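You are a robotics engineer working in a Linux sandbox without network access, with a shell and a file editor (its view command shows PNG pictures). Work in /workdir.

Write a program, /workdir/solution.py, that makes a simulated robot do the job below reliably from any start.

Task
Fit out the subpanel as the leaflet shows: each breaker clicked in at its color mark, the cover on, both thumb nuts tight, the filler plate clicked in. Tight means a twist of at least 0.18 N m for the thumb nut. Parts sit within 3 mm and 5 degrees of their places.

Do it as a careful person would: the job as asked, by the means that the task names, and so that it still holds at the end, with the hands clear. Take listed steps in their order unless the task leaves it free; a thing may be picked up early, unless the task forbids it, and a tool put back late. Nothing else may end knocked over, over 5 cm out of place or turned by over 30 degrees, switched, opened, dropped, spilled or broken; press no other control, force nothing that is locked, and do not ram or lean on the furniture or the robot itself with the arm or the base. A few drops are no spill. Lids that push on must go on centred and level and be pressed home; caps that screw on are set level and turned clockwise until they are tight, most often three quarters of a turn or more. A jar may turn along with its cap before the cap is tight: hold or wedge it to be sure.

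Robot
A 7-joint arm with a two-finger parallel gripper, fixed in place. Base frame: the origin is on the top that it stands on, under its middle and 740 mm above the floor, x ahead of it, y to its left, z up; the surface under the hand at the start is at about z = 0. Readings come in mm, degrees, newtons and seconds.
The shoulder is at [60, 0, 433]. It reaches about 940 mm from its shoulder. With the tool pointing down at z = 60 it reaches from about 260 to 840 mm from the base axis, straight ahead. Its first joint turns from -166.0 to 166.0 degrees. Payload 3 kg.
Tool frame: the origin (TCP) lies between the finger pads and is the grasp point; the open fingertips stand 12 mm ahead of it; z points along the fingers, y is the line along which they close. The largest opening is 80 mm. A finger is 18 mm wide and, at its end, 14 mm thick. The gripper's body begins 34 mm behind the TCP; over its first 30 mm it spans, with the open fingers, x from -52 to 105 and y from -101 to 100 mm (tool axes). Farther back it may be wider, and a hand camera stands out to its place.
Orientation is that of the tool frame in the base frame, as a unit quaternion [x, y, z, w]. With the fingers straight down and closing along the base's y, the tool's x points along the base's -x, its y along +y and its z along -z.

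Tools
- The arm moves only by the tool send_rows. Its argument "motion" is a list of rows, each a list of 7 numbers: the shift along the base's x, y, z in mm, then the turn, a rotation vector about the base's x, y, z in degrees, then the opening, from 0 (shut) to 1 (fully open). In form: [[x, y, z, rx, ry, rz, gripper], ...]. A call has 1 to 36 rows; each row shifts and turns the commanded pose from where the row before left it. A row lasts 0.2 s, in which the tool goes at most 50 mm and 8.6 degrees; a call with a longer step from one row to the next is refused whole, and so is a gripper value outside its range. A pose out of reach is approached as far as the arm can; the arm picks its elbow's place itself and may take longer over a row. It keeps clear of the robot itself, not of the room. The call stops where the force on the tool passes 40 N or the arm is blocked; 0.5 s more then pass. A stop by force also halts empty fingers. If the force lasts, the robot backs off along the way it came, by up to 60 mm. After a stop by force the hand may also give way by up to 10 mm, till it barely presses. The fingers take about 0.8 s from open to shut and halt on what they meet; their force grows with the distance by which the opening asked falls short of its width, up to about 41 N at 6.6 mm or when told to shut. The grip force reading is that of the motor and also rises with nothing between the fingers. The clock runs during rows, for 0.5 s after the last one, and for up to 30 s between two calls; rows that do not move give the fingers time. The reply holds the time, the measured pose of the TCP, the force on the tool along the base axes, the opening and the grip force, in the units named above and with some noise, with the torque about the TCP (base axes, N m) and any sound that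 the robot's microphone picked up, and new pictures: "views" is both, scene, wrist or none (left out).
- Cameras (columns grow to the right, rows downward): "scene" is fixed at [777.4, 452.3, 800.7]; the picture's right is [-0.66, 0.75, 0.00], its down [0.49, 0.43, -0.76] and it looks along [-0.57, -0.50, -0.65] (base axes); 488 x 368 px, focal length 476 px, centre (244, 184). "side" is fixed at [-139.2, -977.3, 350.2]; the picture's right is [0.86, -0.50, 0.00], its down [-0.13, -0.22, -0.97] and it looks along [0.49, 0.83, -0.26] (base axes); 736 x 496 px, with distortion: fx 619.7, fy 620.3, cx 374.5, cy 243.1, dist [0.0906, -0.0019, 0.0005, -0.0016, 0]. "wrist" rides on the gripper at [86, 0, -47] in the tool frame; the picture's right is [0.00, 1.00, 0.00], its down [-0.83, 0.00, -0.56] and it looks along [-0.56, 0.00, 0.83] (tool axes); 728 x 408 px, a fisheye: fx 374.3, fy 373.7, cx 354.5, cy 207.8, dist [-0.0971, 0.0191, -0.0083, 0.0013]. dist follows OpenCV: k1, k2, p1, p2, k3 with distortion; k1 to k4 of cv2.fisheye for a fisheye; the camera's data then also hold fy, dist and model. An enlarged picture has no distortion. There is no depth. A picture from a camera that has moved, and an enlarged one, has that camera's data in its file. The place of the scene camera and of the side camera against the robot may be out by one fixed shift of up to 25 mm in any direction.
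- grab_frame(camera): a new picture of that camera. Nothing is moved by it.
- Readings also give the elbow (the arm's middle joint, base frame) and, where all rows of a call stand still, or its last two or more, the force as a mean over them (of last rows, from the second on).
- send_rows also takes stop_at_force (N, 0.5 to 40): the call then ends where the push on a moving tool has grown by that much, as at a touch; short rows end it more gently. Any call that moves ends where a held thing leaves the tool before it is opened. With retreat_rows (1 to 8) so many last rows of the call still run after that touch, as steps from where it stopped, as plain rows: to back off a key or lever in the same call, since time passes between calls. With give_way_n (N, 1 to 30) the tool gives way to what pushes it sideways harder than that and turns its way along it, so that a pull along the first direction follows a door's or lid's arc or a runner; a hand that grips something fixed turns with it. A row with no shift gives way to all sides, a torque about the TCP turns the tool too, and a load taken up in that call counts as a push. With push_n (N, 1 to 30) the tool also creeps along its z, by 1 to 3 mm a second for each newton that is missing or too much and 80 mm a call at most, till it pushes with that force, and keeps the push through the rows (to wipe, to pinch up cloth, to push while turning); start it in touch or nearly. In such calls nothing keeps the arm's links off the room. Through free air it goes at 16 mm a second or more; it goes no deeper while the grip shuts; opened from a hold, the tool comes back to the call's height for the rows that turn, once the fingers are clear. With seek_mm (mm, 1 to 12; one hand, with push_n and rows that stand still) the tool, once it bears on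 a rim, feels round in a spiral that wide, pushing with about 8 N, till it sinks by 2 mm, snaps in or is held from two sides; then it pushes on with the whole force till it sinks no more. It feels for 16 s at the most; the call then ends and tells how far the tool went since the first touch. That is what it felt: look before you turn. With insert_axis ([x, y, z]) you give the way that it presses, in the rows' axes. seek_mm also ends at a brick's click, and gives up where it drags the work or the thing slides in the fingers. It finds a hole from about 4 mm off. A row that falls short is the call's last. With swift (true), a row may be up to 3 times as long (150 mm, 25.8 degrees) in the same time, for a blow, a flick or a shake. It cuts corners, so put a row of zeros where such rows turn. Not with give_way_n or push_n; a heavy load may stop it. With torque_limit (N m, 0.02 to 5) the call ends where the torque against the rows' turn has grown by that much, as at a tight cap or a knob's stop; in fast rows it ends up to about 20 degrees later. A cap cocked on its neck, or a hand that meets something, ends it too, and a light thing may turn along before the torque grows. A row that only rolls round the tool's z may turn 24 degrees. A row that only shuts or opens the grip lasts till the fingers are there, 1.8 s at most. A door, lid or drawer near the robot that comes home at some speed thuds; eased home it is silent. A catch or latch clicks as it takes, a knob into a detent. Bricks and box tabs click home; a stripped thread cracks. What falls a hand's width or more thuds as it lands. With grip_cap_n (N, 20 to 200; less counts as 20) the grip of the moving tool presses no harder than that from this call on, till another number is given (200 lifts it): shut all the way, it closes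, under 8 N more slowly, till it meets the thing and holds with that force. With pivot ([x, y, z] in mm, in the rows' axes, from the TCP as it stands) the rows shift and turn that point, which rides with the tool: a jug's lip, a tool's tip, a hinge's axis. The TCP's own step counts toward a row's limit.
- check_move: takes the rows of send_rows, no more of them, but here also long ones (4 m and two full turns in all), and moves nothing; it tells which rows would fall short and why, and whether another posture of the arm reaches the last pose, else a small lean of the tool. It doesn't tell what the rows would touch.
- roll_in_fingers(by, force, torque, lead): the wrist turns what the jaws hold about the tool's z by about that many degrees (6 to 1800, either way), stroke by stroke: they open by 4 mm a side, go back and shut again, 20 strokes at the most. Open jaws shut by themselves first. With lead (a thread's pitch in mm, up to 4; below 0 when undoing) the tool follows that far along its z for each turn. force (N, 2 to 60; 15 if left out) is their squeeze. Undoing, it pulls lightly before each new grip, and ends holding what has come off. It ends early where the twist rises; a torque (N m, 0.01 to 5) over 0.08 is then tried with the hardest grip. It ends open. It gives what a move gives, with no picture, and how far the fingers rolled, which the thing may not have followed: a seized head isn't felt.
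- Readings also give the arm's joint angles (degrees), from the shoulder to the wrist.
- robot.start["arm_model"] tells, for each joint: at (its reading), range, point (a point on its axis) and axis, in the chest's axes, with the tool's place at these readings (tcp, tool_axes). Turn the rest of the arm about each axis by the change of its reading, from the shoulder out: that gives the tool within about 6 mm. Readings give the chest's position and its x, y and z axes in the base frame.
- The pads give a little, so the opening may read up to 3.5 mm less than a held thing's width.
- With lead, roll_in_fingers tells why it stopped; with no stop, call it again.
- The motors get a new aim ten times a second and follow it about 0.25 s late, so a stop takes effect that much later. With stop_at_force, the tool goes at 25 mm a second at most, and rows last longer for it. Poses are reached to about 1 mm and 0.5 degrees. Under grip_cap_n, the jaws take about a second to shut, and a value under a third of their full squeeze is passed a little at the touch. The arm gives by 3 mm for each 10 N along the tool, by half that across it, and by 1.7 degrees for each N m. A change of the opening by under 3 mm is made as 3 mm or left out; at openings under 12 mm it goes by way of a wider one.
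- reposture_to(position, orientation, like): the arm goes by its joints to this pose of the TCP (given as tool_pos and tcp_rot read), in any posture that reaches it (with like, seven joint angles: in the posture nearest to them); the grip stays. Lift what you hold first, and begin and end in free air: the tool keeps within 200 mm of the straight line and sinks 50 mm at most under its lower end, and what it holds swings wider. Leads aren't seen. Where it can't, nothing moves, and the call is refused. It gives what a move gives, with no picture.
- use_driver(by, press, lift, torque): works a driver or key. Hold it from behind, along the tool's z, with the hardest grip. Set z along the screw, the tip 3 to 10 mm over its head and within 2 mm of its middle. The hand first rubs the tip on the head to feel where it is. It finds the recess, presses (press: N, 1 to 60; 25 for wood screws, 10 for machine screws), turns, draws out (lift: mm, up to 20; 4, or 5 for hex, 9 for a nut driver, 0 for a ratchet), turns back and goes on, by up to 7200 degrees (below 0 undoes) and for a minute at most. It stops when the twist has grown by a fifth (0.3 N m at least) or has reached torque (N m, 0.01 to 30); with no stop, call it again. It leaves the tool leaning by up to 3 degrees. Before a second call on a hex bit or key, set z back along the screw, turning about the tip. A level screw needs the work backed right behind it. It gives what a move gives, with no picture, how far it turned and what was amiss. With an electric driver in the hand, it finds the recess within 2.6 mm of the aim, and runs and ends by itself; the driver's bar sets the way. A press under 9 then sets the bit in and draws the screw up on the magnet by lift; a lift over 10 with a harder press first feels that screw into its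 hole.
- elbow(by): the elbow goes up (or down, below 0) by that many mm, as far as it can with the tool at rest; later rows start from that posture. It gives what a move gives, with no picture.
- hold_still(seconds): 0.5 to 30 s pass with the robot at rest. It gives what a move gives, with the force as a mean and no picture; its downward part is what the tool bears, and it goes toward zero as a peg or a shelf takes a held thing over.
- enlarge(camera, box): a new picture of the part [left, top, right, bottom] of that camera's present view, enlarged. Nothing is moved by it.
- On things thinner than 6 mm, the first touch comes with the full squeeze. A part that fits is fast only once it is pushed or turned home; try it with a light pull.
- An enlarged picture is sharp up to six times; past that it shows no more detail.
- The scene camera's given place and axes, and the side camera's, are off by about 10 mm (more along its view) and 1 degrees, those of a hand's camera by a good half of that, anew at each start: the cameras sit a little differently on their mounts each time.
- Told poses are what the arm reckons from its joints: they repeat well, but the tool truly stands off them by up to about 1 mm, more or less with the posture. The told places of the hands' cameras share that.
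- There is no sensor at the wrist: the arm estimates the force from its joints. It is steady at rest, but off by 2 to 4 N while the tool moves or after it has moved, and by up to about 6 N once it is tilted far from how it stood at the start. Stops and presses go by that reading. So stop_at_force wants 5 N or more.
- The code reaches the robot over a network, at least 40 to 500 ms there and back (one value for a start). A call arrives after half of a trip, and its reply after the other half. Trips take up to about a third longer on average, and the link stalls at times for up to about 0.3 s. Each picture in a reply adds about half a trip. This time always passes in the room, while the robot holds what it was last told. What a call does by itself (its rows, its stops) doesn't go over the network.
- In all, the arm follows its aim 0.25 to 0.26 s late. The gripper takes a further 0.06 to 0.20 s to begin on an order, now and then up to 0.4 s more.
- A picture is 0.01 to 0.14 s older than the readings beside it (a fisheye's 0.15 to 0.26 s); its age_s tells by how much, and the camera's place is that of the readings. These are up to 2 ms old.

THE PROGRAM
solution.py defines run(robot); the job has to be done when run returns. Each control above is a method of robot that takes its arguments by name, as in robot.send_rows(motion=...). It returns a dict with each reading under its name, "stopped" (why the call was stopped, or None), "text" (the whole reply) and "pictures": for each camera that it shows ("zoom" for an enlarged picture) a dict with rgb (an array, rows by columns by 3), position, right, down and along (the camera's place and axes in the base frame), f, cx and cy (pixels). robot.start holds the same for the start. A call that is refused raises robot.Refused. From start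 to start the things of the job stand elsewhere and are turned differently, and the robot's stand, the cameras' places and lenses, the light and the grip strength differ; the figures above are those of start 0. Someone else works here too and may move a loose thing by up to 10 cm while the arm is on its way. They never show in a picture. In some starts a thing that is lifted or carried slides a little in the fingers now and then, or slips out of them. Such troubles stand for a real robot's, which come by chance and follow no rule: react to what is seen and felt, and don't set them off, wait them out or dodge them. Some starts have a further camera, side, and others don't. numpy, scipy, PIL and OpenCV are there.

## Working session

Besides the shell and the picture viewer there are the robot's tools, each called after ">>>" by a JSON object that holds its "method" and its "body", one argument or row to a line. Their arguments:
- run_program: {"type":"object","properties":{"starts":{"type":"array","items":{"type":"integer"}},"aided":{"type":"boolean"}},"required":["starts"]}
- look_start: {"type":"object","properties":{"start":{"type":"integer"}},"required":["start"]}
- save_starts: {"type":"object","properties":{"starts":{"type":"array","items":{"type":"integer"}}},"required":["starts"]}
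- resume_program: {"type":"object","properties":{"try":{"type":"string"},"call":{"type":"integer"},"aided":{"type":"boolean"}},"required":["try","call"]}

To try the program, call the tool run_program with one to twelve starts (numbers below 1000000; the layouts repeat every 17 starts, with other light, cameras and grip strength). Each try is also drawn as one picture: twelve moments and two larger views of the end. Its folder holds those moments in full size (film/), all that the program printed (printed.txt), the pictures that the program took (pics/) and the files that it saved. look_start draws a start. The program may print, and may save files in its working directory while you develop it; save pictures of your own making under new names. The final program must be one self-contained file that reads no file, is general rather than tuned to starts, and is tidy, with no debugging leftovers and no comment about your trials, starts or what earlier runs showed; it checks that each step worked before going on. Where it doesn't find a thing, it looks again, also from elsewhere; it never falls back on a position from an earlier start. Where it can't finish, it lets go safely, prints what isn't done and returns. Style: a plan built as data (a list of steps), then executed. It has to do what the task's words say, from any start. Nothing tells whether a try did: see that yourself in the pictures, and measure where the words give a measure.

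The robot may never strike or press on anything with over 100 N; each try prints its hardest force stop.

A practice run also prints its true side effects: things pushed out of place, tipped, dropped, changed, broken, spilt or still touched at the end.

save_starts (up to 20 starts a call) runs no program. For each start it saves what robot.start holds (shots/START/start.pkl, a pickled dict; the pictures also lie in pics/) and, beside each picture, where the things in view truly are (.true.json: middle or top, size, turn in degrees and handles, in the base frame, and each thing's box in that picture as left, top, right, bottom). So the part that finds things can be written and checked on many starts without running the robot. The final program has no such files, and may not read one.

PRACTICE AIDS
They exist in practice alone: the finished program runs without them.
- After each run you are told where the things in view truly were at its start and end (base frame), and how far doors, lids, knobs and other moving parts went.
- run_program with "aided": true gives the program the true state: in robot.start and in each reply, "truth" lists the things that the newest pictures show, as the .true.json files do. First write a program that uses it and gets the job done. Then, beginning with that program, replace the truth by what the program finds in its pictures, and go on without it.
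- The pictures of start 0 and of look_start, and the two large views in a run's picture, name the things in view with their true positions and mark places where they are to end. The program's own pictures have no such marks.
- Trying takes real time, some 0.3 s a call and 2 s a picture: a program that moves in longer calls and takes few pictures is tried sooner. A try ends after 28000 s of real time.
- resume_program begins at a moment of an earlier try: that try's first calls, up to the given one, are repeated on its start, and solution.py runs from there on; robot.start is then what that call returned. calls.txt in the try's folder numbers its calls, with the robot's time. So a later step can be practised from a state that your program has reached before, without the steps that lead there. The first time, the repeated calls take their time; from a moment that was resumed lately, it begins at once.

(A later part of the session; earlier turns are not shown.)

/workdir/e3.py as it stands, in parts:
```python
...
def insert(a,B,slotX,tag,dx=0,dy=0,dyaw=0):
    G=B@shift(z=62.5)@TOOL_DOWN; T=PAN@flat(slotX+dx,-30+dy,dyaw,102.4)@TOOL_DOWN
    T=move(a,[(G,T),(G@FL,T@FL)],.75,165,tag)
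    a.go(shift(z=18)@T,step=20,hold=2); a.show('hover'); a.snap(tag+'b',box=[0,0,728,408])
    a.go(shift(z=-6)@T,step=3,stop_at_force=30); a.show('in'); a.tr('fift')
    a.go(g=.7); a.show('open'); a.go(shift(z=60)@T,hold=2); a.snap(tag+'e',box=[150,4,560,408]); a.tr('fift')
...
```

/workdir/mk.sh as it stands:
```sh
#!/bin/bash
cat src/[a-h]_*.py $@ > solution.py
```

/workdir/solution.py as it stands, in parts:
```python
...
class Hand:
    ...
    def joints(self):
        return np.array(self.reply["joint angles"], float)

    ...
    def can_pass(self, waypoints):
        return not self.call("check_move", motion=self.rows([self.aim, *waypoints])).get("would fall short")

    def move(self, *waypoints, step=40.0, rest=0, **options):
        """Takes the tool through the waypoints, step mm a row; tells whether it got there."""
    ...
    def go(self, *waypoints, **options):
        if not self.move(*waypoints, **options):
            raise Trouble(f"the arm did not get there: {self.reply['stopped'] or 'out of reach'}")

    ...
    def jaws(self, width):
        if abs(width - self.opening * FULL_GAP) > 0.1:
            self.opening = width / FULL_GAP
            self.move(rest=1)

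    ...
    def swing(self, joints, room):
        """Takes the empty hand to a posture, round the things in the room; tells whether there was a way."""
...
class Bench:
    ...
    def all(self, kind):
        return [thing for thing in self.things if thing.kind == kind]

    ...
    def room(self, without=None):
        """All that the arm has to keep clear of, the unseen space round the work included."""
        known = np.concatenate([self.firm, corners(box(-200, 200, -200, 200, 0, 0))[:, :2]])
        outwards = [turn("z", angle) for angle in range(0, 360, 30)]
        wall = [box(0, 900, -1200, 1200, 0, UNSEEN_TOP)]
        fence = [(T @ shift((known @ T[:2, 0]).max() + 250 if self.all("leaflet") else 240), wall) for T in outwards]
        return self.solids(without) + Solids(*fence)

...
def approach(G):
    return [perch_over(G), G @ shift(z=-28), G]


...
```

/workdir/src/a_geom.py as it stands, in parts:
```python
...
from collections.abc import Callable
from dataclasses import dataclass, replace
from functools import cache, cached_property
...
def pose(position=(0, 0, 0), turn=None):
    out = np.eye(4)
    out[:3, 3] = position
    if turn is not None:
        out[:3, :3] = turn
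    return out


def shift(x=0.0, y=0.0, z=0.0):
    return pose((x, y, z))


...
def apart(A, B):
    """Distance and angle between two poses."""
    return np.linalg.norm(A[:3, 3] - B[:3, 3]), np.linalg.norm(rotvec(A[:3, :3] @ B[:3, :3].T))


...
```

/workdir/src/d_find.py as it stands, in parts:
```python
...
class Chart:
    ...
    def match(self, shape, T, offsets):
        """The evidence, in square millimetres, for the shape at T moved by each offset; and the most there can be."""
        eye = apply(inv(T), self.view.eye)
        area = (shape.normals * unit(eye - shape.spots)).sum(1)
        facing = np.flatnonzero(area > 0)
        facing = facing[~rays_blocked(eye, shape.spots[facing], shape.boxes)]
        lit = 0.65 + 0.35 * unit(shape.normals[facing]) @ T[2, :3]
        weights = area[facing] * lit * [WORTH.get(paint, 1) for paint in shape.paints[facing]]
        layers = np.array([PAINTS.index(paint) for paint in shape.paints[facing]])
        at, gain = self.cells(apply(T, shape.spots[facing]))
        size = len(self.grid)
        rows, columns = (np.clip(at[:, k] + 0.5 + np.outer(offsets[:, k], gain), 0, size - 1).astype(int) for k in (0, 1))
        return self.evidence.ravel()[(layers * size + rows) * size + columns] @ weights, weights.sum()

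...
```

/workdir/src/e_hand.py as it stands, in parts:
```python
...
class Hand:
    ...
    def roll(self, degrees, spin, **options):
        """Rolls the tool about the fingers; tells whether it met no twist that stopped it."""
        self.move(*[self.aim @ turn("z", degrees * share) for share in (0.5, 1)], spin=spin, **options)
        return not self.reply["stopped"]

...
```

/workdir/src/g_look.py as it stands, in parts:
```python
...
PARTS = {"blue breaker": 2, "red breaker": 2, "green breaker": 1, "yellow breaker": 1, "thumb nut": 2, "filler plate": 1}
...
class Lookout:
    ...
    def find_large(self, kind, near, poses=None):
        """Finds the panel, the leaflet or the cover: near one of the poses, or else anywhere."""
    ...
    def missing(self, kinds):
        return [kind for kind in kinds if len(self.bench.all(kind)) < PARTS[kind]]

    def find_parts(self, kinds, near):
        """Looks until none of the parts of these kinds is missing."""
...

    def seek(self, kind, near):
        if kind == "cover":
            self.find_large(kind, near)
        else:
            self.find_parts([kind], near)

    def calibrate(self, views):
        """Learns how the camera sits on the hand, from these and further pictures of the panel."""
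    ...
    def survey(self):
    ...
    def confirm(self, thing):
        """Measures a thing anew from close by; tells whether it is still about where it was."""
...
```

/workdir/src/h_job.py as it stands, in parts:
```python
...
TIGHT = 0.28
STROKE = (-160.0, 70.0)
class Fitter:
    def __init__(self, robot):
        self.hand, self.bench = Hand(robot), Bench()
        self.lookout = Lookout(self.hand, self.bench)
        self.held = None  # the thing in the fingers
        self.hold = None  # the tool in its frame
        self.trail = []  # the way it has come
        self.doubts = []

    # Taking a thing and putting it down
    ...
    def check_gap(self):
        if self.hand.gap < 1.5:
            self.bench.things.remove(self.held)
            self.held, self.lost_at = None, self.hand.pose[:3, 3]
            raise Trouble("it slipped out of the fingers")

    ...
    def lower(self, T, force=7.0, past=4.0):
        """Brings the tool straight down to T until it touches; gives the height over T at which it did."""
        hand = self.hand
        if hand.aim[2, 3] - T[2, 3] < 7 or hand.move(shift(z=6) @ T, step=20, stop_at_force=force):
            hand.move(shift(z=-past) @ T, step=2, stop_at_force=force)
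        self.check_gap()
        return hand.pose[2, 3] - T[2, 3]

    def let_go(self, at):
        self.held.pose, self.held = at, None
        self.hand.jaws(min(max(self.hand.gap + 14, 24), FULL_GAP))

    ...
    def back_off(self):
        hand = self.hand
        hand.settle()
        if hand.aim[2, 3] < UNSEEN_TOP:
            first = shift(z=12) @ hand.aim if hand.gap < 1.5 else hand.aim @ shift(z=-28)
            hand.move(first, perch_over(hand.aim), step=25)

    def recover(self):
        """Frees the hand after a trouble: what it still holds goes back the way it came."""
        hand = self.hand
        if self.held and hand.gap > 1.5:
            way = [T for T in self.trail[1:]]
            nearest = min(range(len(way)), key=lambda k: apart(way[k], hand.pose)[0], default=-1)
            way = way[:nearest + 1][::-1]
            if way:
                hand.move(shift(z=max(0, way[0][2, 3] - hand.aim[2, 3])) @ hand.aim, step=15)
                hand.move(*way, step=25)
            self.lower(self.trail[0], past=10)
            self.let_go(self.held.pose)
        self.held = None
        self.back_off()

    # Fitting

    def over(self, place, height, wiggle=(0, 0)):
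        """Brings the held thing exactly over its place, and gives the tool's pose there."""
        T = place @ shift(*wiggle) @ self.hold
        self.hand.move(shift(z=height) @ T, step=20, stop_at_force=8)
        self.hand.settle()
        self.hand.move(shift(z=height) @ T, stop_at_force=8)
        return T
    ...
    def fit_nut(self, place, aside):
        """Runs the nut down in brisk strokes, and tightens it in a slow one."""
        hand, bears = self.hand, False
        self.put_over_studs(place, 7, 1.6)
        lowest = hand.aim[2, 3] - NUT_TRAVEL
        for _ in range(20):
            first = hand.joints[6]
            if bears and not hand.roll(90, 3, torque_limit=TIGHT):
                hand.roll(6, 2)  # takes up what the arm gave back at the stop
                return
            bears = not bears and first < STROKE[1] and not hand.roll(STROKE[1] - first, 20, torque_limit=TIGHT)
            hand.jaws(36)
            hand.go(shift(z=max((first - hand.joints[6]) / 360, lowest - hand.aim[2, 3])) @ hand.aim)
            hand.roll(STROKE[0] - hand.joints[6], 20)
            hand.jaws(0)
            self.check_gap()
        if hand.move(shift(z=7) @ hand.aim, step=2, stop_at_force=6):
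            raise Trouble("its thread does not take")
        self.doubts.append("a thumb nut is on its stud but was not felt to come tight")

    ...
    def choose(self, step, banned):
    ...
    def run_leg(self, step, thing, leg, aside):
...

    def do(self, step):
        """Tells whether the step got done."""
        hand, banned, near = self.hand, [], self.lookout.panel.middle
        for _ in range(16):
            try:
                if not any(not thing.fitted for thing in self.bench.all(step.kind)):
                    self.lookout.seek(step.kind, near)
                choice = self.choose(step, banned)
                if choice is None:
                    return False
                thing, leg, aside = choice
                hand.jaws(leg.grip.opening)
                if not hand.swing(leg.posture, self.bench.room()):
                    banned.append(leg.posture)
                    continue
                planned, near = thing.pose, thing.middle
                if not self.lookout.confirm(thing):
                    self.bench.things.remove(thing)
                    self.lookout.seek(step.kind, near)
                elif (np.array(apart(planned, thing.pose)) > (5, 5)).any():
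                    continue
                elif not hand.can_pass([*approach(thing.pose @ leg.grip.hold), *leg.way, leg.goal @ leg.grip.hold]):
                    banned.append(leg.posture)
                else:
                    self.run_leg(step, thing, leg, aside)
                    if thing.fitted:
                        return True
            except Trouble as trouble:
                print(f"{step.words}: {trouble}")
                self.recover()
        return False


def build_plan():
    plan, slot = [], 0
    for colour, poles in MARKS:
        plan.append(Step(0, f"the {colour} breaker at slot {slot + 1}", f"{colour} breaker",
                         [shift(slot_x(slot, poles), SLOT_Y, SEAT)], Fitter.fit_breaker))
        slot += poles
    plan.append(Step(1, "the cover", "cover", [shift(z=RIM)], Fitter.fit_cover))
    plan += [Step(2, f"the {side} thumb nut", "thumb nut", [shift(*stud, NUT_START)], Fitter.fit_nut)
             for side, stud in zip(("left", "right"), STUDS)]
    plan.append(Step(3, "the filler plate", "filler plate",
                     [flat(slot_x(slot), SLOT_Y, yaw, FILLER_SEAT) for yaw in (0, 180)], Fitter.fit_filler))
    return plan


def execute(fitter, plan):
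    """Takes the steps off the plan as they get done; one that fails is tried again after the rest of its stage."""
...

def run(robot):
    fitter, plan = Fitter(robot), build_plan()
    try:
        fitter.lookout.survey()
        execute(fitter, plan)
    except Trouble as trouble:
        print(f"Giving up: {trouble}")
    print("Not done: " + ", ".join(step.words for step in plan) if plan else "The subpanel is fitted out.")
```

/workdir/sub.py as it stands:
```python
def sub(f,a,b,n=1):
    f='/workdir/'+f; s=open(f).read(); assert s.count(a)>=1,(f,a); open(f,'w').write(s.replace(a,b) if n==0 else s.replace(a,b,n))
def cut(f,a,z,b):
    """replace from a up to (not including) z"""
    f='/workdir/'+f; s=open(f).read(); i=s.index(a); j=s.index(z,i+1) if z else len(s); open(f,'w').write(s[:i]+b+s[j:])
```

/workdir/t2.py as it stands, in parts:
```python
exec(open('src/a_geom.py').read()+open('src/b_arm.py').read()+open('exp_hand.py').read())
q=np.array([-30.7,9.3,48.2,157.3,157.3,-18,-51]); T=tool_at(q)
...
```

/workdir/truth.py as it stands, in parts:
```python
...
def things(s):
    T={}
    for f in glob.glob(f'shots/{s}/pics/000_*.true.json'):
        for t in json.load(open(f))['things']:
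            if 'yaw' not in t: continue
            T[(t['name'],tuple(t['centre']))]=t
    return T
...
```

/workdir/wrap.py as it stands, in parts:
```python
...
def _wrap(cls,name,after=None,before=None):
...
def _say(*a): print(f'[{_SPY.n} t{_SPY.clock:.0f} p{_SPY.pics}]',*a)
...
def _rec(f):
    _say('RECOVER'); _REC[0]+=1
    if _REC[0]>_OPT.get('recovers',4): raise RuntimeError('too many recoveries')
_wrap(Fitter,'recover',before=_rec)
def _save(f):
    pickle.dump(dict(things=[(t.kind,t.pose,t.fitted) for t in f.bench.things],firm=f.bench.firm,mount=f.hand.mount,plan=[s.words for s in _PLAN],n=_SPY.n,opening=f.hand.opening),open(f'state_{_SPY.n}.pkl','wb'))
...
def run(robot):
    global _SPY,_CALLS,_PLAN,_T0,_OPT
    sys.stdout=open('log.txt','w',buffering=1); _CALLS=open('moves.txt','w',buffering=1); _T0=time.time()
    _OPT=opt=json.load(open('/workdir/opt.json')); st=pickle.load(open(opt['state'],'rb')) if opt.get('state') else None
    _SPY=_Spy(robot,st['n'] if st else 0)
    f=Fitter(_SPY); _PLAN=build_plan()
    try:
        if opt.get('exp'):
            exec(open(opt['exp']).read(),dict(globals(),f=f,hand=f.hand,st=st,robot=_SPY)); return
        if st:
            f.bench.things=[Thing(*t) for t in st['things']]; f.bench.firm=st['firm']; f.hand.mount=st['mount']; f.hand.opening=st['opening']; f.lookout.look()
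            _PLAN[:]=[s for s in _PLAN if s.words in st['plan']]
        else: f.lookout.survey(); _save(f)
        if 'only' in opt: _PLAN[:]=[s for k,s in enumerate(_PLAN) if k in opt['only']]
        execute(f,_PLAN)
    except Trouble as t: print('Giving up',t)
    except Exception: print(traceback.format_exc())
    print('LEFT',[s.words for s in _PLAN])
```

View /workdir/runs/021_start1026/pics/028_wrist.png

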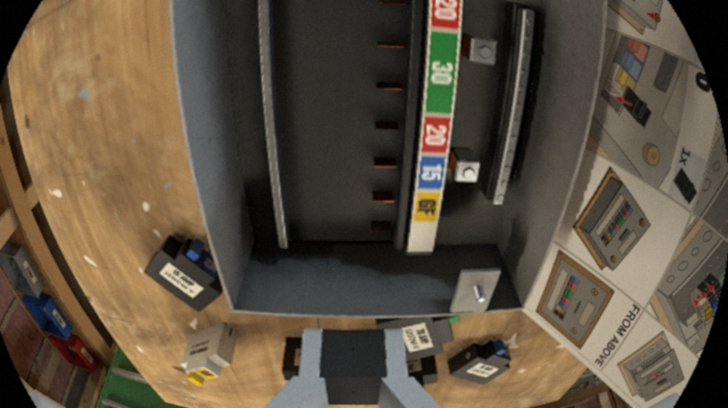

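```bash
cd /workdir && cat > /tmp/e.py <<'EOF'
import sys; sys.path.insert(0,'/workdir')
from sub import *
cut('src/h_job.py','        for _ in range(20):\n            first','            hand.jaws(36)','''        for _ in range(16):
            first = hand.joints[6]
            if not bears:
                bears = not hand.roll(max(STROKE[1] - first, 1), 20, torque_limit=TIGHT)
            elif hand.roll(90, 3, torque_limit=TIGHT):
                bears = False
            else:
                hand.roll(6, 2)  # takes up what the arm gave back at the stop
                return
''')
sub('src/h_job.py','hand.go(shift(z=max((first','hand.move(shift(z=max((first')
sub('src/h_job.py','''            self.held, self.lost_at = None, self.hand.pose[:3, 3]
''','''            self.held, self.last_seen = None, (self.last_seen + self.hand.pose[:3, 3]) / 2 * [1, 1, 0]
''')
sub('src/h_job.py','''        self.doubts = []
''','''        self.last_seen = None  # where to look first for a thing that has gone
        self.doubts = []
''')
cut('src/h_job.py','    def recover(self):','    # Fitting','''    def put_back(self):
        """Takes the held thing back the way it came."""
        hand, way = self.hand, self.trail[1:]
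        self.check_gap()
        if way:
            way = way[min(range(len(way)), key=lambda k: apart(way[k], hand.pose)[0])::-1]
            hand.move(shift(z=max(0, way[0][2, 3] - hand.aim[2, 3])) @ hand.aim, step=15)
            hand.move(*way, step=25)
        self.lower(self.trail[0], past=10)
        self.let_go(self.held.pose)

    def recover(self):
        """Frees the hand after a trouble."""
        if self.held:
            with suppress(Trouble):
                self.put_back()
        self.held = None
        self.back_off()

''')
cut('src/h_job.py','    def do(self, step):','def build_plan','''    def do(self, step):
        """Tells whether the step got done."""
        hand, banned = self.hand, []
        lost = all(thing.fitted for thing in self.bench.all(step.kind))
        for _ in range(18):
            try:
                if lost:
                    self.lookout.seek(step.kind, self.last_seen)
                lost, choice = False, self.choose(step, banned)
                if choice is None:
                    return False
                thing, leg, aside = choice
                hand.jaws(leg.grip.opening)
                planned, self.last_seen = thing.pose, thing.middle
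                if not hand.swing(leg.posture, self.bench.room()):
                    banned.append(leg.posture)
                elif not self.lookout.confirm(thing):
                    self.bench.things.remove(thing)
                    lost = True
                elif (np.array(apart(planned, thing.pose)) > (5, 5)).any():
                    continue
                elif not hand.can_pass([*approach(thing.pose @ leg.grip.hold), *leg.way, leg.goal @ leg.grip.hold]):
                    banned.append(leg.posture)
                else:
                    self.run_leg(step, thing, leg, aside)
                    if thing.fitted:
                        return True
            except Trouble as trouble:
                print(f"{step.words}: {trouble}")
                self.recover()
                lost = bool(self.lookout.missing([step.kind]))
        return False


''')
cut('src/h_job.py','def run(robot):',None,'''def run(robot):
    fitter, plan = Fitter(robot), build_plan()
    try:
        fitter.lookout.survey()
        execute(fitter, plan)
    except Trouble as trouble:
        print(f"Giving up: {trouble}")
    undone = [step.words for step in plan] + fitter.doubts
    print("Not done: " + "; ".join(undone) if undone else "The subpanel is fitted out.")
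''')
sub('src/h_job.py','"a thumb nut is on its stud but was not felt to come tight"','"tightening a thumb nut, which is on its thread but never withstood the twist"')
sub('src/h_job.py','self.last_seen = None  #','self.last_seen = self.hand.pose[:3, 3]  #')
sub('src/a_geom.py','from dataclasses import dataclass, replace','from contextlib import suppress\nfrom dataclasses import dataclass')
sub('src/g_look.py','if len(self.bench.all(kind)) < PARTS[kind]]','if len(self.bench.all(kind)) < PARTS.get(kind, 1)]')
sub('src/g_look.py','''    def seek(self, kind, near):
        if kind == "cover":
            self.find_large(kind, near)
        else:
            self.find_parts([kind], near)
''','''    def seek(self, kind, near):
        if kind in PARTS:
            self.find_parts([kind], near)
        else:
            with suppress(Trouble):
                self.find_large(kind, near)
''')
sub('src/d_find.py','@ weights, weights.sum()','@ weights, weights.sum() + 1e-6')
sub('wrap.py','''_wrap(Fitter,'recover',before=_rec)''','''_wrap(Fitter,'recover',before=_rec)
_wrap(Hand,'roll',lambda r,c,h,d,s,**k:_say('roll',round(d),s,r,round(h.joints[6]-c),round(h.pose[2,3],1)) if k and not r else None,lambda h,*a,**k:h.joints[6])''')
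sub('wrap.py',"print('LEFT',[s.words for s in _PLAN])","print('LEFT',[s.words for s in _PLAN],f.doubts)")
sub('wrap.py',"_OPT.get('recovers',4)","_OPT.get('recovers',9)")
EOF
python3 /tmp/e.py; grep -n "replace(" src/*.py; ./mk.sh; python3 -m pyflakes solution.py 2>&1 | head; cat dev.py | head -8; (timeout 560 python3 fake.py 99 0 1 2 3 4 5 6 7 8 > /tmp/f1.txt 2>&1 & timeout 560 python3 fake.py 99 9 10 11 12 13 14 15 16 > /tmp/f2.txt 2>&1; wait); cat /tmp/f1.txt /tmp/f2.txt
```

```text
python3.13: No module named pyflakes
import sys,glob,pickle,time,json
for f in ('a_geom','b_arm','c_view','c_shapes','d_find','e_hand','f_plan','g_look','h_job'): exec(open(f'src/{f}.py').read())
from mont import mont
np.set_printoptions(suppress=True,precision=2,linewidth=170)
KIND={'fif':'blue breaker','twe':'red breaker','dou':'green breaker','gro':'yellow breaker','fil':'filler plate','thu':'thumb nut'}
def draw(view,items,w=None):
    im=(255*(view.rgb[:,:,::-1]/255.)**.75).astype(np.uint8).copy()
    for shape,T in items:
0 looks1 t43 v10 b:F r:HUF g:UF r:UF b:UF y:UF c:F t:F t:F f:F t456 cpu15 
1 looks2 t45 v11 b:HUF r:UF g:F r:UF b:HUF y:UF c:F t:F t:F f:F t485 cpu31 
2 looks1 t42 v10 b:UF r:F g:DFAIL r:HUF b:DUF y:UF g:DHUF c:F t:F t:UF f:DF t579 cpu14 
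3 looks2 t44 v11 b:UF r:UF g:HUF r:UF b:HUF y:UF c:F t:F t:F f:F t506 cpu25 
4 looks1 t42 v10 b:UF r:UF g:UF r:HUF b:DHUF y:UF c:F t:F t:F f:UF t555 cpu21 
5 looks1 t41 v10 b:HUF r:F g:DDHUF r:F b:DHUF y:UF c:F t:UF t:UF f:UF t584 cpu19 
6 looks2 t44 v11 b:HUF r:F g:HUF r:F b:HUF y:F c:F t:F t:F f:UF t491 cpu16 
7 looks1 t41 v10 b:UF r:F g:HUF r:UF b:HUF y:HUF c:F t:F t:F f:F t522 cpu15 
8 looks2 t44 v11 b:UF r:UF g:UF r:UF b:UF y:UF c:F t:F t:F f:F t456 cpu16 
9 looks2 t46 v11 b:UF r:F g:F r:UF b:HUF y:UF c:F t:F t:UF f:F t447 cpu10 
10 looks1 t42 v10 b:F r:HUF g:F r:HUF b:UF y:F c:F t:F t:F f:F t430 cpu20 
11 looks2 t44 v11 b:UF r:F g:UF r:UF b:UF y:UF c:F t:F t:UF f:F t445 cpu10 
12 looks1 t43 v10 b:F r:UF g:UF r:UF b:HUF y:UF c:F t:F t:F f:F t464 cpu16 
13 looks2 t44 v11 b:UF r:UF g:HUF r:HUF b:HUF y:UF c:F t:UF t:UF f:UF t612 cpu17 
14 looks1 t42 v10 b:UF r:UF g:FAIL r:HUF b:UF y:HUF g:DHUF c:F t:F t:UF f:F t574 cpu19 
15 looks1 t48 v12 b:UF r:F g:HUF r:F b:UF y:UF c:UF t:F t:UF f:UF t496 cpu21 
16 looks2 t44 v11 b:HUF r:F g:HUF r:UF b:UF y:UF c:F t:F t:UF f:F t520 cpu15 
```

```bash
cd /workdir && echo '{}' > opt.json && ./mk.sh wrap.py && python3 -c "import ast;ast.parse(open('solution.py').read())"
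```

```text
(no output)
```

>>> {"method": "run_program", "body": {
  "starts": [2006,2007,2008,2009,2010,2011,2013,2014,2015,2016,2017,2020],
  "aided": true
}}

```text
start 2006: the program ran to its end; ended at 914 s after 529 calls; force stops 0; side effects: none; picture: runs/024_start2006/film.png
truly, at the start (base frame, mm): subpanel cover middle [279.0, 275.0, 13.0], turned -91.0 degrees; fifteen-amp breaker middle [137.0, -273.0, 37.0], turned -75.0 degrees; twenty-amp breaker middle [247.0, -337.0, 12.0], turned -93.0 degrees; double breaker middle [411.0, -265.0, 37.0], turned -87.0 degrees; twenty-amp breaker middle [375.0, -375.0, 12.0], turned 164.0 degrees; fifteen-amp breaker middle [493.0, -396.0, 12.0], turned -10.0 degrees; ground fault breaker middle [184.0, -428.0, 37.0], turned -80.0 degrees; thumb nut middle [127.0, -514.0, 8.0], turned 18.0 degrees; thumb nut middle [377.0, -587.0, 8.0], turned 95.0 degrees; filler plate middle [233.0, -579.0, 13.0], turned 115.0 degrees
truly, at the end (base frame, mm): subpanel cover middle [310.0, -50.0, 105.0], turned -90.0 degrees; fifteen-amp breaker middle [280.0, 39.0, 77.0], turned -90.0 degrees; twenty-amp breaker middle [280.0, 14.0, 78.0], turned -90.0 degrees; double breaker middle [280.0, -25.0, 77.0], turned -90.0 degrees; twenty-amp breaker middle [280.0, -63.0, 78.0], turned -90.0 degrees; fifteen-amp breaker middle [280.0, -88.0, 77.0], turned -90.0 degrees; ground fault breaker middle [280.0, -113.0, 77.0], turned -90.0 degrees; thumb nut middle [372.0, 55.0, 103.0], turned -89.0 degrees; thumb nut middle [372.0, -155.0, 103.0], turned -15.0 degrees; filler plate middle [279.0, -139.0, 101.0], turned 90.0 degrees; subpanel leaflet middle [572.0, -111.0, 133.0], turned -89.0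 degrees
truly, parts that move: cordless heat gun trigger slides from 0 (shut) to 8 (open) mm: -0 at the start, -0 to -0 on the way, -0 at the end; auger drill chuck turns from 0 (shut) to 360 (open) degrees: 0 at the start, 0 to 0 on the way, 0 at the end; auger drill trigger slides from 0 (shut) to 8 (open) mm: -0 at the start, -0 to -0 on the way, -0 at the end; auger drill direction switch slides from -5 (shut) to 5 (open) mm: 5 at the start, 5 to 5 on the way, 5 at the end

start 2007: the program ran to its end; ended at 1432 s after 716 calls; force stops 18, the hardest at 49 N; side effects: none; picture: runs/024_start2007/film.png
truly, at the start (base frame, mm): subpanel cover middle [318.0, 210.0, 13.0], turned -110.0 degrees; fifteen-amp breaker middle [135.0, -310.0, 12.0], turned 42.0 degrees; twenty-amp breaker middle [217.0, -433.0, 12.0], turned -45.0 degrees; double breaker middle [365.0, -408.0, 37.0], turned -74.0 degrees; twenty-amp breaker middle [328.0, -502.0, 38.0], turned -86.0 degrees; fifteen-amp breaker middle [445.0, -521.0, 12.0], turned 120.0 degrees; ground fault breaker middle [209.0, -580.0, 12.0], turned -105.0 degrees; thumb nut middle [183.0, -699.0, 8.0], turned -165.0 degrees; thumb nut middle [320.0, -706.0, 8.0], turned -166.0 degrees; filler plate middle [485.0, -641.0, 13.0], turned 49.0 degrees; subpanel leaflet middle [550.0, -202.0, 133.0], turned -90.0 degrees; cordless heat gun trigger middle [885.0, -124.0, 302.0], slid to -0.0 (shut 0.0, open 8.0); cordless heat gun middle [874.0, -106.0, 286.0], turned 120.0 degrees; battery pack middle [898.0, -148.0, 166.0], turned 120.0 degrees
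truly, at the end (base frame, mm): subpanel cover middle [310.0, -151.0, 105.0], turned -90.0 degrees; fifteen-amp breaker middle [280.0, -188.0, 77.0], turned -89.0 degrees; twenty-amp breaker middle [280.0, -163.0, 78.0], turned -90.0 degrees; double breaker middle [280.0, -125.0, 77.0], turned -91.0 degrees; twenty-amp breaker middle [280.0, -87.0, 78.0], turned -90.0 degrees; fifteen-amp breaker middle [280.0, -61.0, 77.0], turned -90.0 degrees; ground fault breaker middle [280.0, -214.0, 77.0], turned -90.0 degrees; thumb nut middle [372.0, -45.0, 103.0], turned 91.0 degrees; thumb nut middle [372.0, -255.0, 103.0], turned 89.0 degrees; filler plate middle [281.0, -240.0, 101.0], turned 90.0 degrees; subpanel leaflet middle [550.0, -202.0, 133.0], turned -90.0 degrees
truly, parts that move: cordless heat gun trigger slides from 0 (shut) to 8 (open) mm: -0 at the start, -0 to -0 on the way, -0 at the end; auger drill chuck turns from 0 (shut) to 360 (open) degrees: 0 at the start, 0 to 0 on the way, 0 at the end

start 2008: the program ran to its end; ended at 1086 s after 595 calls; force stops 0; side effects: none; picture: runs/024_start2008/film.png
truly, at the start (base frame, mm): subpanel cover middle [271.0, 45.0, 13.0], turned -92.0 degrees; fifteen-amp breaker middle [261.0, -518.0, 12.0], turned -61.0 degrees; twenty-amp breaker middle [142.0, -547.0, 38.0], turned -65.0 degrees; double breaker middle [395.0, -497.0, 25.0], turned 166.0 degrees; twenty-amp breaker middle [400.0, -591.0, 12.0], turned 122.0 degrees; fifteen-amp breaker middle [421.0, -693.0, 12.0], turned 111.0 degrees; ground fault breaker middle [257.0, -663.0, 12.0], turned 28.0 degrees; thumb nut middle [179.0, -720.0, 8.0], turned 160.0 degrees; thumb nut middle [353.0, -774.0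, 8.0], turned 3.0 degrees; filler plate middle [498.0, -720.0, 13.0], turned 169.0 degrees
truly, at the end (base frame, mm): subpanel cover middle [311.0, -301.0, 105.0], turned -90.0 degrees; fifteen-amp breaker middle [280.0, -338.0, 77.0], turned -90.0 degrees; twenty-amp breaker middle [280.0, -237.0, 78.0], turned -90.0 degrees; double breaker middle [280.0, -275.0, 77.0], turned -90.0 degrees; twenty-amp breaker middle [280.0, -313.0, 78.0], turned -90.0 degrees; fifteen-amp breaker middle [280.0, -211.0, 77.0], turned -91.0 degrees; ground fault breaker middle [280.0, -364.0, 77.0], turned -90.0 degrees; thumb nut middle [372.0, -195.0, 103.0], turned 56.0 degrees; thumb nut middle [372.0, -405.0, 103.0], turned -110.0 degrees; filler plate middle [281.0, -390.0, 101.0], turned 90.0 degrees; subpanel leaflet middle [584.0, -327.0, 133.0], turned -93.0 degrees
truly, parts that move: cordless heat gun trigger slides from 0 (shut) to 8 (open) mm: -0 at the start, -0 to -0 on the way, -0 at the end

start 2009: the program ran to its end; ended at 941 s after 527 calls; force stops 0; side effects: none; picture: runs/024_start2009/film.png
truly, at the start (base frame, mm): subpanel cover middle [289.0, 187.0, 13.0], turned -120.0 degrees; fifteen-amp breaker middle [175.0, -340.0, 12.0], turned 118.0 degrees; twenty-amp breaker middle [228.0, -498.0, 12.0], turned -116.0 degrees; double breaker middle [336.0, -364.0, 25.0], turned 56.0 degrees; twenty-amp breaker middle [369.0, -495.0, 38.0], turned -118.0 degrees; fifteen-amp breaker middle [472.0, -460.0, 37.0], turned -96.0 degrees; ground fault breaker middle [86.0, -526.0, 12.0], turned -54.0 degrees; thumb nut middle [119.0, -624.0, 8.0], turned 94.0 degrees; thumb nut middle [395.0, -686.0, 8.0], turned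 152.0 degrees; filler plate middle [485.0, -535.0, 13.0], turned 92.0 degrees
truly, at the end (base frame, mm): subpanel cover middle [309.0, -150.0, 105.0], turned -90.0 degrees; fifteen-amp breaker middle [280.0, -188.0, 77.0], turned -89.0 degrees; twenty-amp breaker middle [280.0, -87.0, 78.0], turned -90.0 degrees; double breaker middle [280.0, -125.0, 77.0], turned -90.0 degrees; twenty-amp breaker middle [280.0, -163.0, 78.0], turned -90.0 degrees; fifteen-amp breaker middle [280.0, -61.0, 77.0], turned -89.0 degrees; ground fault breaker middle [280.0, -214.0, 77.0], turned -90.0 degrees; thumb nut middle [372.0, -45.0, 103.0], turned -3.0 degrees; thumb nut middle [372.0, -255.0, 103.0], turned 49.0 degrees; filler plate middle [279.0, -239.0, 101.0], turned 90.0 degrees; subpanel leaflet middle [593.0, -154.0, 133.0], turned -94.0 degrees
truly, parts that move: cordless heat gun trigger slides from 0 (shut) to 8 (open) mm: -0 at the start, -0 to -0 on the way, -0 at the end; auger drill chuck turns from 0 (shut) to 360 (open) degrees: 0 at the start, 0 to 0 on the way, 0 at the end

start 2010: the program ran to its end; ended at 1144 s after 596 calls; force stops 2, the hardest at 40 N; side effects: none; picture: runs/024_start2010/film.png
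truly, at the start (base frame, mm): subpanel cover middle [235.0, 509.0, 13.0], turned -77.0 degrees; fifteen-amp breaker middle [199.0, -81.0, 12.0], turned -159.0 degrees; twenty-amp breaker middle [320.0, -132.0, 12.0], turned 102.0 degrees; double breaker middle [442.0, -59.0, 25.0], turned -51.0 degrees; twenty-amp breaker middle [490.0, -173.0, 12.0], turned -105.0 degrees; fifteen-amp breaker middle [350.0, -257.0, 12.0], turned -130.0 degrees; ground fault breaker middle [239.0, -247.0, 12.0], turned 120.0 degrees; thumb nut middle [120.0, -252.0, 8.0], turned 161.0 degrees; thumb nut middle [215.0, -380.0, 8.0], turned 157.0 degrees; filler plate middle [430.0, -274.0, 13.0], turned 179.0 degrees; subpanel leaflet middle [608.0, 147.0, 133.0], turned -91.0 degrees
truly, at the end (base frame, mm): subpanel cover middle [311.0, 149.0, 105.0], turned -90.0 degrees; fifteen-amp breaker middle [280.0, 112.0, 77.0], turned -90.0 degrees; twenty-amp breaker middle [280.0, 137.0, 78.0], turned -90.0 degrees; double breaker middle [280.0, 175.0, 77.0], turned -90.0 degrees; twenty-amp breaker middle [280.0, 213.0, 78.0], turned -91.0 degrees; fifteen-amp breaker middle [280.0, 239.0, 77.0], turned -90.0 degrees; ground fault breaker middle [280.0, 86.0, 77.0], turned -91.0 degrees; thumb nut middle [372.0, 45.0, 103.0], turned 57.0 degrees; thumb nut middle [372.0, 255.0, 103.0], turned 63.0 degrees; filler plate middle [281.0, 60.0, 101.0], turned -90.0 degrees; subpanel leaflet middle [608.0, 147.0, 133.0], turned -91.0 degrees
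truly, parts that move: cordless heat gun trigger slides from 0 (shut) to 8 (open) mm: -0 at the start, -0 to -0 on the way, -0 at the end; auger drill chuck turns from 0 (shut) to 360 (open) degrees: 0 at the start, 0 to 0 on the way, 0 at the end

start 2011: the program ran to its end; ended at 13 s after 8 calls; force stops 0; side effects: none; picture: runs/024_start2011/film.png
truly, at the start (base frame, mm): subpanel cover middle [7.0, 339.0, 13.0], turned -15.0 degrees; fifteen-amp breaker middle [521.0, 117.0, 12.0], turned 90.0 degrees; twenty-amp breaker middle [617.0, 155.0, 38.0], turned -1.0 degrees; double breaker middle [549.0, 335.0, 25.0], turned -98.0 degrees; twenty-amp breaker middle [665.0, 335.0, 38.0], turned -19.0 degrees; fifteen-amp breaker middle [737.0, 512.0, 12.0], turned 125.0 degrees; ground fault breaker middle [713.0, 171.0, 12.0], turned -97.0 degrees; thumb nut middle [864.0, 205.0, 8.0], turned 165.0 degrees; thumb nut middle [796.0, 279.0, 8.0], turned 23.0 degrees; filler plate middle [771.0, 356.0, 13.0], turned 140.0 degrees
truly, at the end (base frame, mm): subpanel cover middle [7.0, 339.0, 13.0], turned -15.0 degrees; fifteen-amp breaker middle [521.0, 117.0, 12.0], turned 90.0 degrees; twenty-amp breaker middle [617.0, 155.0, 38.0], turned -1.0 degrees; double breaker middle [549.0, 335.0, 25.0], turned -98.0 degrees; twenty-amp breaker middle [665.0, 335.0, 38.0], turned -19.0 degrees; fifteen-amp breaker middle [737.0, 512.0, 12.0], turned 125.0 degrees; ground fault breaker middle [713.0, 171.0, 12.0], turned -97.0 degrees; thumb nut middle [864.0, 205.0, 8.0], turned 165.0 degrees; thumb nut middle [796.0, 279.0, 8.0], turned 23.0 degrees; filler plate middle [771.0, 356.0, 13.0], turned 140.0 degrees; subpanel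 leaflet middle [296.0, 608.0, 133.0], turned -1.0 degrees; cordless heat gun trigger middle [324.0, 885.0, 302.0], slid to -0.0 (shut 0.0, open 8.0)
truly, parts that move: cordless heat gun trigger slides from 0 (shut) to 8 (open) mm: -0 at the start, -0 to -0 on the way, -0 at the end

start 2013: the program ran to its end; ended at 1036 s after 596 calls; force stops 0; side effects: none; picture: runs/024_start2013/film.png
truly, at the start (base frame, mm): subpanel cover middle [257.0, 203.0, 13.0], turned -76.0 degrees; fifteen-amp breaker middle [69.0, -326.0, 12.0], turned -44.0 degrees; twenty-amp breaker middle [120.0, -462.0, 12.0], turned 82.0 degrees; double breaker middle [373.0, -390.0, 25.0], turned 49.0 degrees; twenty-amp breaker middle [252.0, -475.0, 38.0], turned -98.0 degrees; fifteen-amp breaker middle [442.0, -506.0, 12.0], turned 110.0 degrees; ground fault breaker middle [265.0, -352.0, 12.0], turned 47.0 degrees; thumb nut middle [107.0, -553.0, 8.0], turned -147.0 degrees; thumb nut middle [212.0, -537.0, 8.0], turned 104.0 degrees; filler plate middle [343.0, -491.0, 13.0], turned -156.0 degrees; subpanel leaflet middle [561.0, -195.0, 133.0], turned -87.0 degrees
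truly, at the end (base frame, mm): subpanel cover middle [309.0, -150.0, 105.0], turned -90.0 degrees; fifteen-amp breaker middle [280.0, -61.0, 77.0], turned -90.0 degrees; twenty-amp breaker middle [280.0, -163.0, 78.0], turned -90.0 degrees; double breaker middle [280.0, -125.0, 77.0], turned -90.0 degrees; twenty-amp breaker middle [280.0, -87.0, 78.0], turned -90.0 degrees; fifteen-amp breaker middle [280.0, -188.0, 77.0], turned -90.0 degrees; ground fault breaker middle [280.0, -214.0, 77.0], turned -90.0 degrees; thumb nut middle [372.0, -255.0, 103.0], turned 118.0 degrees; thumb nut middle [372.0, -45.0, 103.0], turned 10.0 degrees; filler plate middle [280.0, -239.0, 101.0], turned -90.0 degrees; subpanel leaflet middle [561.0, -195.0, 133.0], turned -87.0 degrees
truly, parts that move: cordless heat gun trigger slides from 0 (shut) to 8 (open) mm: -0 at the start, -0 to -0 on the way, -0 at the end; auger drill chuck turns from 0 (shut) to 360 (open) degrees: 0 at the start, 0 to 0 on the way, 0 at the end

start 2014: the program ran to its end; ended at 938 s after 543 calls; force stops 0; side effects: none; picture: runs/024_start2014/film.png
truly, at the start (base frame, mm): subpanel cover middle [279.0, 216.0, 13.0], turned -119.0 degrees; fifteen-amp breaker middle [112.0, -300.0, 12.0], turned -118.0 degrees; twenty-amp breaker middle [139.0, -419.0, 12.0], turned -73.0 degrees; double breaker middle [405.0, -362.0, 25.0], turned -109.0 degrees; twenty-amp breaker middle [353.0, -506.0, 12.0], turned 105.0 degrees; fifteen-amp breaker middle [498.0, -567.0, 12.0], turned -86.0 degrees; ground fault breaker middle [183.0, -551.0, 12.0], turned -92.0 degrees; thumb nut middle [194.0, -681.0, 8.0], turned 88.0 degrees; thumb nut middle [299.0, -593.0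, 8.0], turned -81.0 degrees; filler plate middle [394.0, -689.0, 13.0], turned 54.0 degrees
truly, at the end (base frame, mm): subpanel cover middle [309.0, -150.0, 105.0], turned -90.0 degrees; fifteen-amp breaker middle [280.0, -61.0, 77.0], turned -90.0 degrees; twenty-amp breaker middle [280.0, -87.0, 78.0], turned -90.0 degrees; double breaker middle [280.0, -125.0, 77.0], turned -90.0 degrees; twenty-amp breaker middle [280.0, -163.0, 78.0], turned -89.0 degrees; fifteen-amp breaker middle [280.0, -188.0, 77.0], turned -90.0 degrees; ground fault breaker middle [280.0, -214.0, 77.0], turned -90.0 degrees; thumb nut middle [372.0, -255.0, 103.0], turned -22.0 degrees; thumb nut middle [372.0, -45.0, 103.0], turned -178.0 degrees; filler plate middle [279.0, -239.0, 101.0], turned 90.0 degrees; subpanel leaflet middle [594.0, -93.0, 133.0], turned -93.0 degrees
truly, parts that move: cordless heat gun trigger slides from 0 (shut) to 8 (open) mm: -0 at the start, -0 to -0 on the way, -0 at the end; auger drill chuck turns from 0 (shut) to 360 (open) degrees: 0 at the start, 0 to 0 on the way, 0 at the end

start 2015: the program ran to its end; ended at 932 s after 513 calls; force stops 0; side effects: none; picture: runs/024_start2015/film.png
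truly, at the start (base frame, mm): subpanel cover middle [247.0, 59.0, 13.0], turned -84.0 degrees; fifteen-amp breaker middle [55.0, -369.0, 12.0], turned -175.0 degrees; twenty-amp breaker middle [157.0, -551.0, 12.0], turned -19.0 degrees; double breaker middle [273.0, -523.0, 37.0], turned -62.0 degrees; twenty-amp breaker middle [448.0, -620.0, 38.0], turned -91.0 degrees; fifteen-amp breaker middle [263.0, -717.0, 12.0], turned -46.0 degrees; ground fault breaker middle [8.0, -562.0, 12.0], turned 127.0 degrees; thumb nut middle [167.0, -732.0, 8.0], turned 86.0 degrees; thumb nut middle [101.0, -795.0, 8.0], turned 116.0 degrees; filler plate middle [364.0, -613.0, 13.0], turned -100.0 degrees
truly, at the end (base frame, mm): subpanel cover middle [310.0, -301.0, 105.0], turned -90.0 degrees; fifteen-amp breaker middle [280.0, -211.0, 77.0], turned -91.0 degrees; twenty-amp breaker middle [280.0, -313.0, 78.0], turned -89.0 degrees; double breaker middle [280.0, -275.0, 77.0], turned -90.0 degrees; twenty-amp breaker middle [280.0, -237.0, 78.0], turned -90.0 degrees; fifteen-amp breaker middle [280.0, -338.0, 77.0], turned -90.0 degrees; ground fault breaker middle [280.0, -364.0, 77.0], turned -90.0 degrees; thumb nut middle [372.0, -195.0, 103.0], turned -20.0 degrees; thumb nut middle [372.0, -405.0, 103.0], turned 11.0 degrees; filler plate middle [280.0, -389.0, 101.0], turned -90.0 degrees; subpanel leaflet middle [572.0, -245.0, 133.0], turned -91.0 degrees
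truly, parts that move: cordless heat gun trigger slides from 0 (shut) to 8 (open) mm: -0 at the start, -0 to -0 on the way, -0 at the end

start 2016: the program ran to its end; ended at 12 s after 8 calls; force stops 0; side effects: none; picture: runs/024_start2016/film.png
truly, at the start (base frame, mm): subpanel cover middle [226.0, 315.0, 13.0], turned -99.0 degrees; fifteen-amp breaker middle [213.0, -256.0, 37.0], turned -97.0 degrees; twenty-amp breaker middle [83.0, -283.0, 12.0], turned 112.0 degrees; double breaker middle [328.0, -253.0, 37.0], turned -67.0 degrees; twenty-amp breaker middle [482.0, -312.0, 12.0], turned -154.0 degrees; fifteen-amp breaker middle [315.0, -449.0, 37.0], turned -86.0 degrees; ground fault breaker middle [150.0, -420.0, 37.0], turned -73.0 degrees; thumb nut middle [240.0, -508.0, 8.0], turned 126.0 degrees; thumb nut middle [291.0, -551.0, 8.0], turned 64.0 degrees; filler plate middle [481.0, -504.0, 13.0], turned -7.0 degrees
truly, at the end (base frame, mm): subpanel cover middle [226.0, 315.0, 13.0], turned -99.0 degrees; fifteen-amp breaker middle [213.0, -256.0, 37.0], turned -97.0 degrees; twenty-amp breaker middle [83.0, -283.0, 12.0], turned 112.0 degrees; double breaker middle [328.0, -253.0, 37.0], turned -67.0 degrees; twenty-amp breaker middle [482.0, -312.0, 12.0], turned -154.0 degrees; fifteen-amp breaker middle [315.0, -449.0, 37.0], turned -86.0 degrees; ground fault breaker middle [150.0, -420.0, 37.0], turned -73.0 degrees; thumb nut middle [240.0, -508.0, 8.0], turned 126.0 degrees; thumb nut middle [291.0, -551.0, 8.0], turned 64.0 degrees; filler plate middle [481.0, -504.0, 13.0], turned -7.0 degrees; cordless heat gun trigger middle [885.0, -24.0, 302.0], slid to -0.0 (shut 0.0, open 8.0); cordless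 heat gun middle [874.0, -6.0, 286.0], turned 120.0 degrees; auger drill chuck middle [969.0, -166.0, 350.0], turned to 0.0 degrees (shut 0.0, open 360.0); subpanel leaflet middle [561.0, 4.0, 133.0], turned -81.0 degrees
truly, parts that move: cordless heat gun trigger slides from 0 (shut) to 8 (open) mm: -0 at the start, -0 to -0 on the way, -0 at the end; auger drill chuck turns from 0 (shut) to 360 (open) degrees: 0 at the start, 0 to 0 on the way, 0 at the end

start 2017: the program ran to its end; ended at 1141 s after 656 calls; force stops 1, the hardest at 40 N; side effects: none; picture: runs/024_start2017/film.png
truly, at the start (base frame, mm): subpanel cover middle [-7.0, 314.0, 13.0], turned -13.0 degrees; fifteen-amp breaker middle [425.0, 103.0, 12.0], turned 11.0 degrees; twenty-amp breaker middle [667.0, 254.0, 12.0], turned -49.0 degrees; double breaker middle [593.0, 368.0, 25.0], turned -30.0 degrees; twenty-amp breaker middle [688.0, 381.0, 38.0], turned -8.0 degrees; fifteen-amp breaker middle [769.0, 394.0, 12.0], turned -160.0 degrees; ground fault breaker middle [618.0, 91.0, 12.0], turned -15.0 degrees; thumb nut middle [649.0, -37.0, 8.0], turned 148.0 degrees; thumb nut middle [781.0, 300.0, 8.0], turned 33.0 degrees; filler plate middle [795.0, 192.0, 13.0], turned -143.0 degrees; subpanel leaflet middle [330.0, 601.0, 133.0], turned -3.0 degrees
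truly, at the end (base frame, mm): subpanel cover middle [350.0, 310.0, 105.0], turned 0.0 degrees; fifteen-amp breaker middle [261.0, 280.0, 77.0], turned 0.0 degrees; twenty-amp breaker middle [363.0, 280.0, 78.0], turned 0.0 degrees; double breaker middle [325.0, 280.0, 77.0], turned 0.0 degrees; twenty-amp breaker middle [287.0, 280.0, 78.0], turned 0.0 degrees; fifteen-amp breaker middle [388.0, 280.0, 77.0], turned 0.0 degrees; ground fault breaker middle [414.0, 280.0, 77.0], turned 0.0 degrees; thumb nut middle [245.0, 372.0, 103.0], turned 135.0 degrees; thumb nut middle [455.0, 372.0, 103.0], turned 29.0 degrees; filler plate middle [439.0, 280.0, 101.0], turned -180.0 degrees; subpanel leaflet middle [330.0, 601.0, 133.0], turned -3.0 degrees

start 2020: the program ran to its end; ended at 1022 s after 613 calls; force stops 0; side effects: none; picture: runs/024_start2020/film.png
truly, at the start (base frame, mm): subpanel cover middle [12.0, -299.0, 13.0], turned -12.0 degrees; fifteen-amp breaker middle [439.0, -433.0, 12.0], turned -129.0 degrees; twenty-amp breaker middle [623.0, -264.0, 12.0], turned 19.0 degrees; double breaker middle [546.0, -143.0, 25.0], turned -132.0 degrees; twenty-amp breaker middle [634.0, -162.0, 12.0], turned -44.0 degrees; fifteen-amp breaker middle [719.0, -141.0, 12.0], turned 38.0 degrees; ground fault breaker middle [564.0, -380.0, 12.0], turned -140.0 degrees; thumb nut middle [726.0, -431.0, 8.0], turned -86.0 degrees; thumb nut middle [745.0, -339.0, 8.0], turned 138.0 degrees; filler plate middle [741.0, -38.0, 13.0], turned -95.0 degrees; subpanel leaflet middle [460.0, 83.0, 133.0], turned 6.0 degrees; cordless heat gun trigger middle [324.0, 385.0, 302.0], slid to -0.0 (shut 0.0, open 8.0); cordless heat gun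 middle [305.0, 374.0, 286.0], turned -150.0 degrees; battery pack middle [347.0, 398.0, 166.0], turned -150.0 degrees; auger drill chuck middle [466.0, 469.0, 350.0], turned to 0.0 degrees (shut 0.0, open 360.0); auger drill trigger middle [515.0, 554.0, 302.0], slid to -0.0 (shut 0.0, open 8.0)
truly, at the end (base frame, mm): subpanel cover middle [350.0, -191.0, 105.0], turned 0.0 degrees; fifteen-amp breaker middle [261.0, -220.0, 77.0], turned 0.0 degrees; twenty-amp breaker middle [287.0, -220.0, 78.0], turned 0.0 degrees; double breaker middle [325.0, -220.0, 77.0], turned 0.0 degrees; twenty-amp breaker middle [363.0, -220.0, 78.0], turned 0.0 degrees; fifteen-amp breaker middle [388.0, -220.0, 77.0], turned 0.0 degrees; ground fault breaker middle [413.0, -220.0, 77.0], turned 0.0 degrees; thumb nut middle [455.0, -128.0, 104.0], turned 59.0 degrees; thumb nut middle [245.0, -128.0, 103.0], turned -101.0 degrees; filler plate middle [439.0, -221.0, 101.0], turned -180.0 degrees; subpanel leaflet middle [460.0, 83.0, 133.0], turned 6.0 degrees
truly, parts that move: cordless heat gun trigger slides from 0 (shut) to 8 (open) mm: -0 at the start, -0 to -0 on the way, -0 at the end; auger drill chuck turns from 0 (shut) to 360 (open) degrees: 0 at the start, 0 to 0 on the way, 0 at the end; auger drill trigger slides from 0 (shut) to 8 (open) mm: -0 at the start, -0 to -0 on the way, -0 at the end
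```

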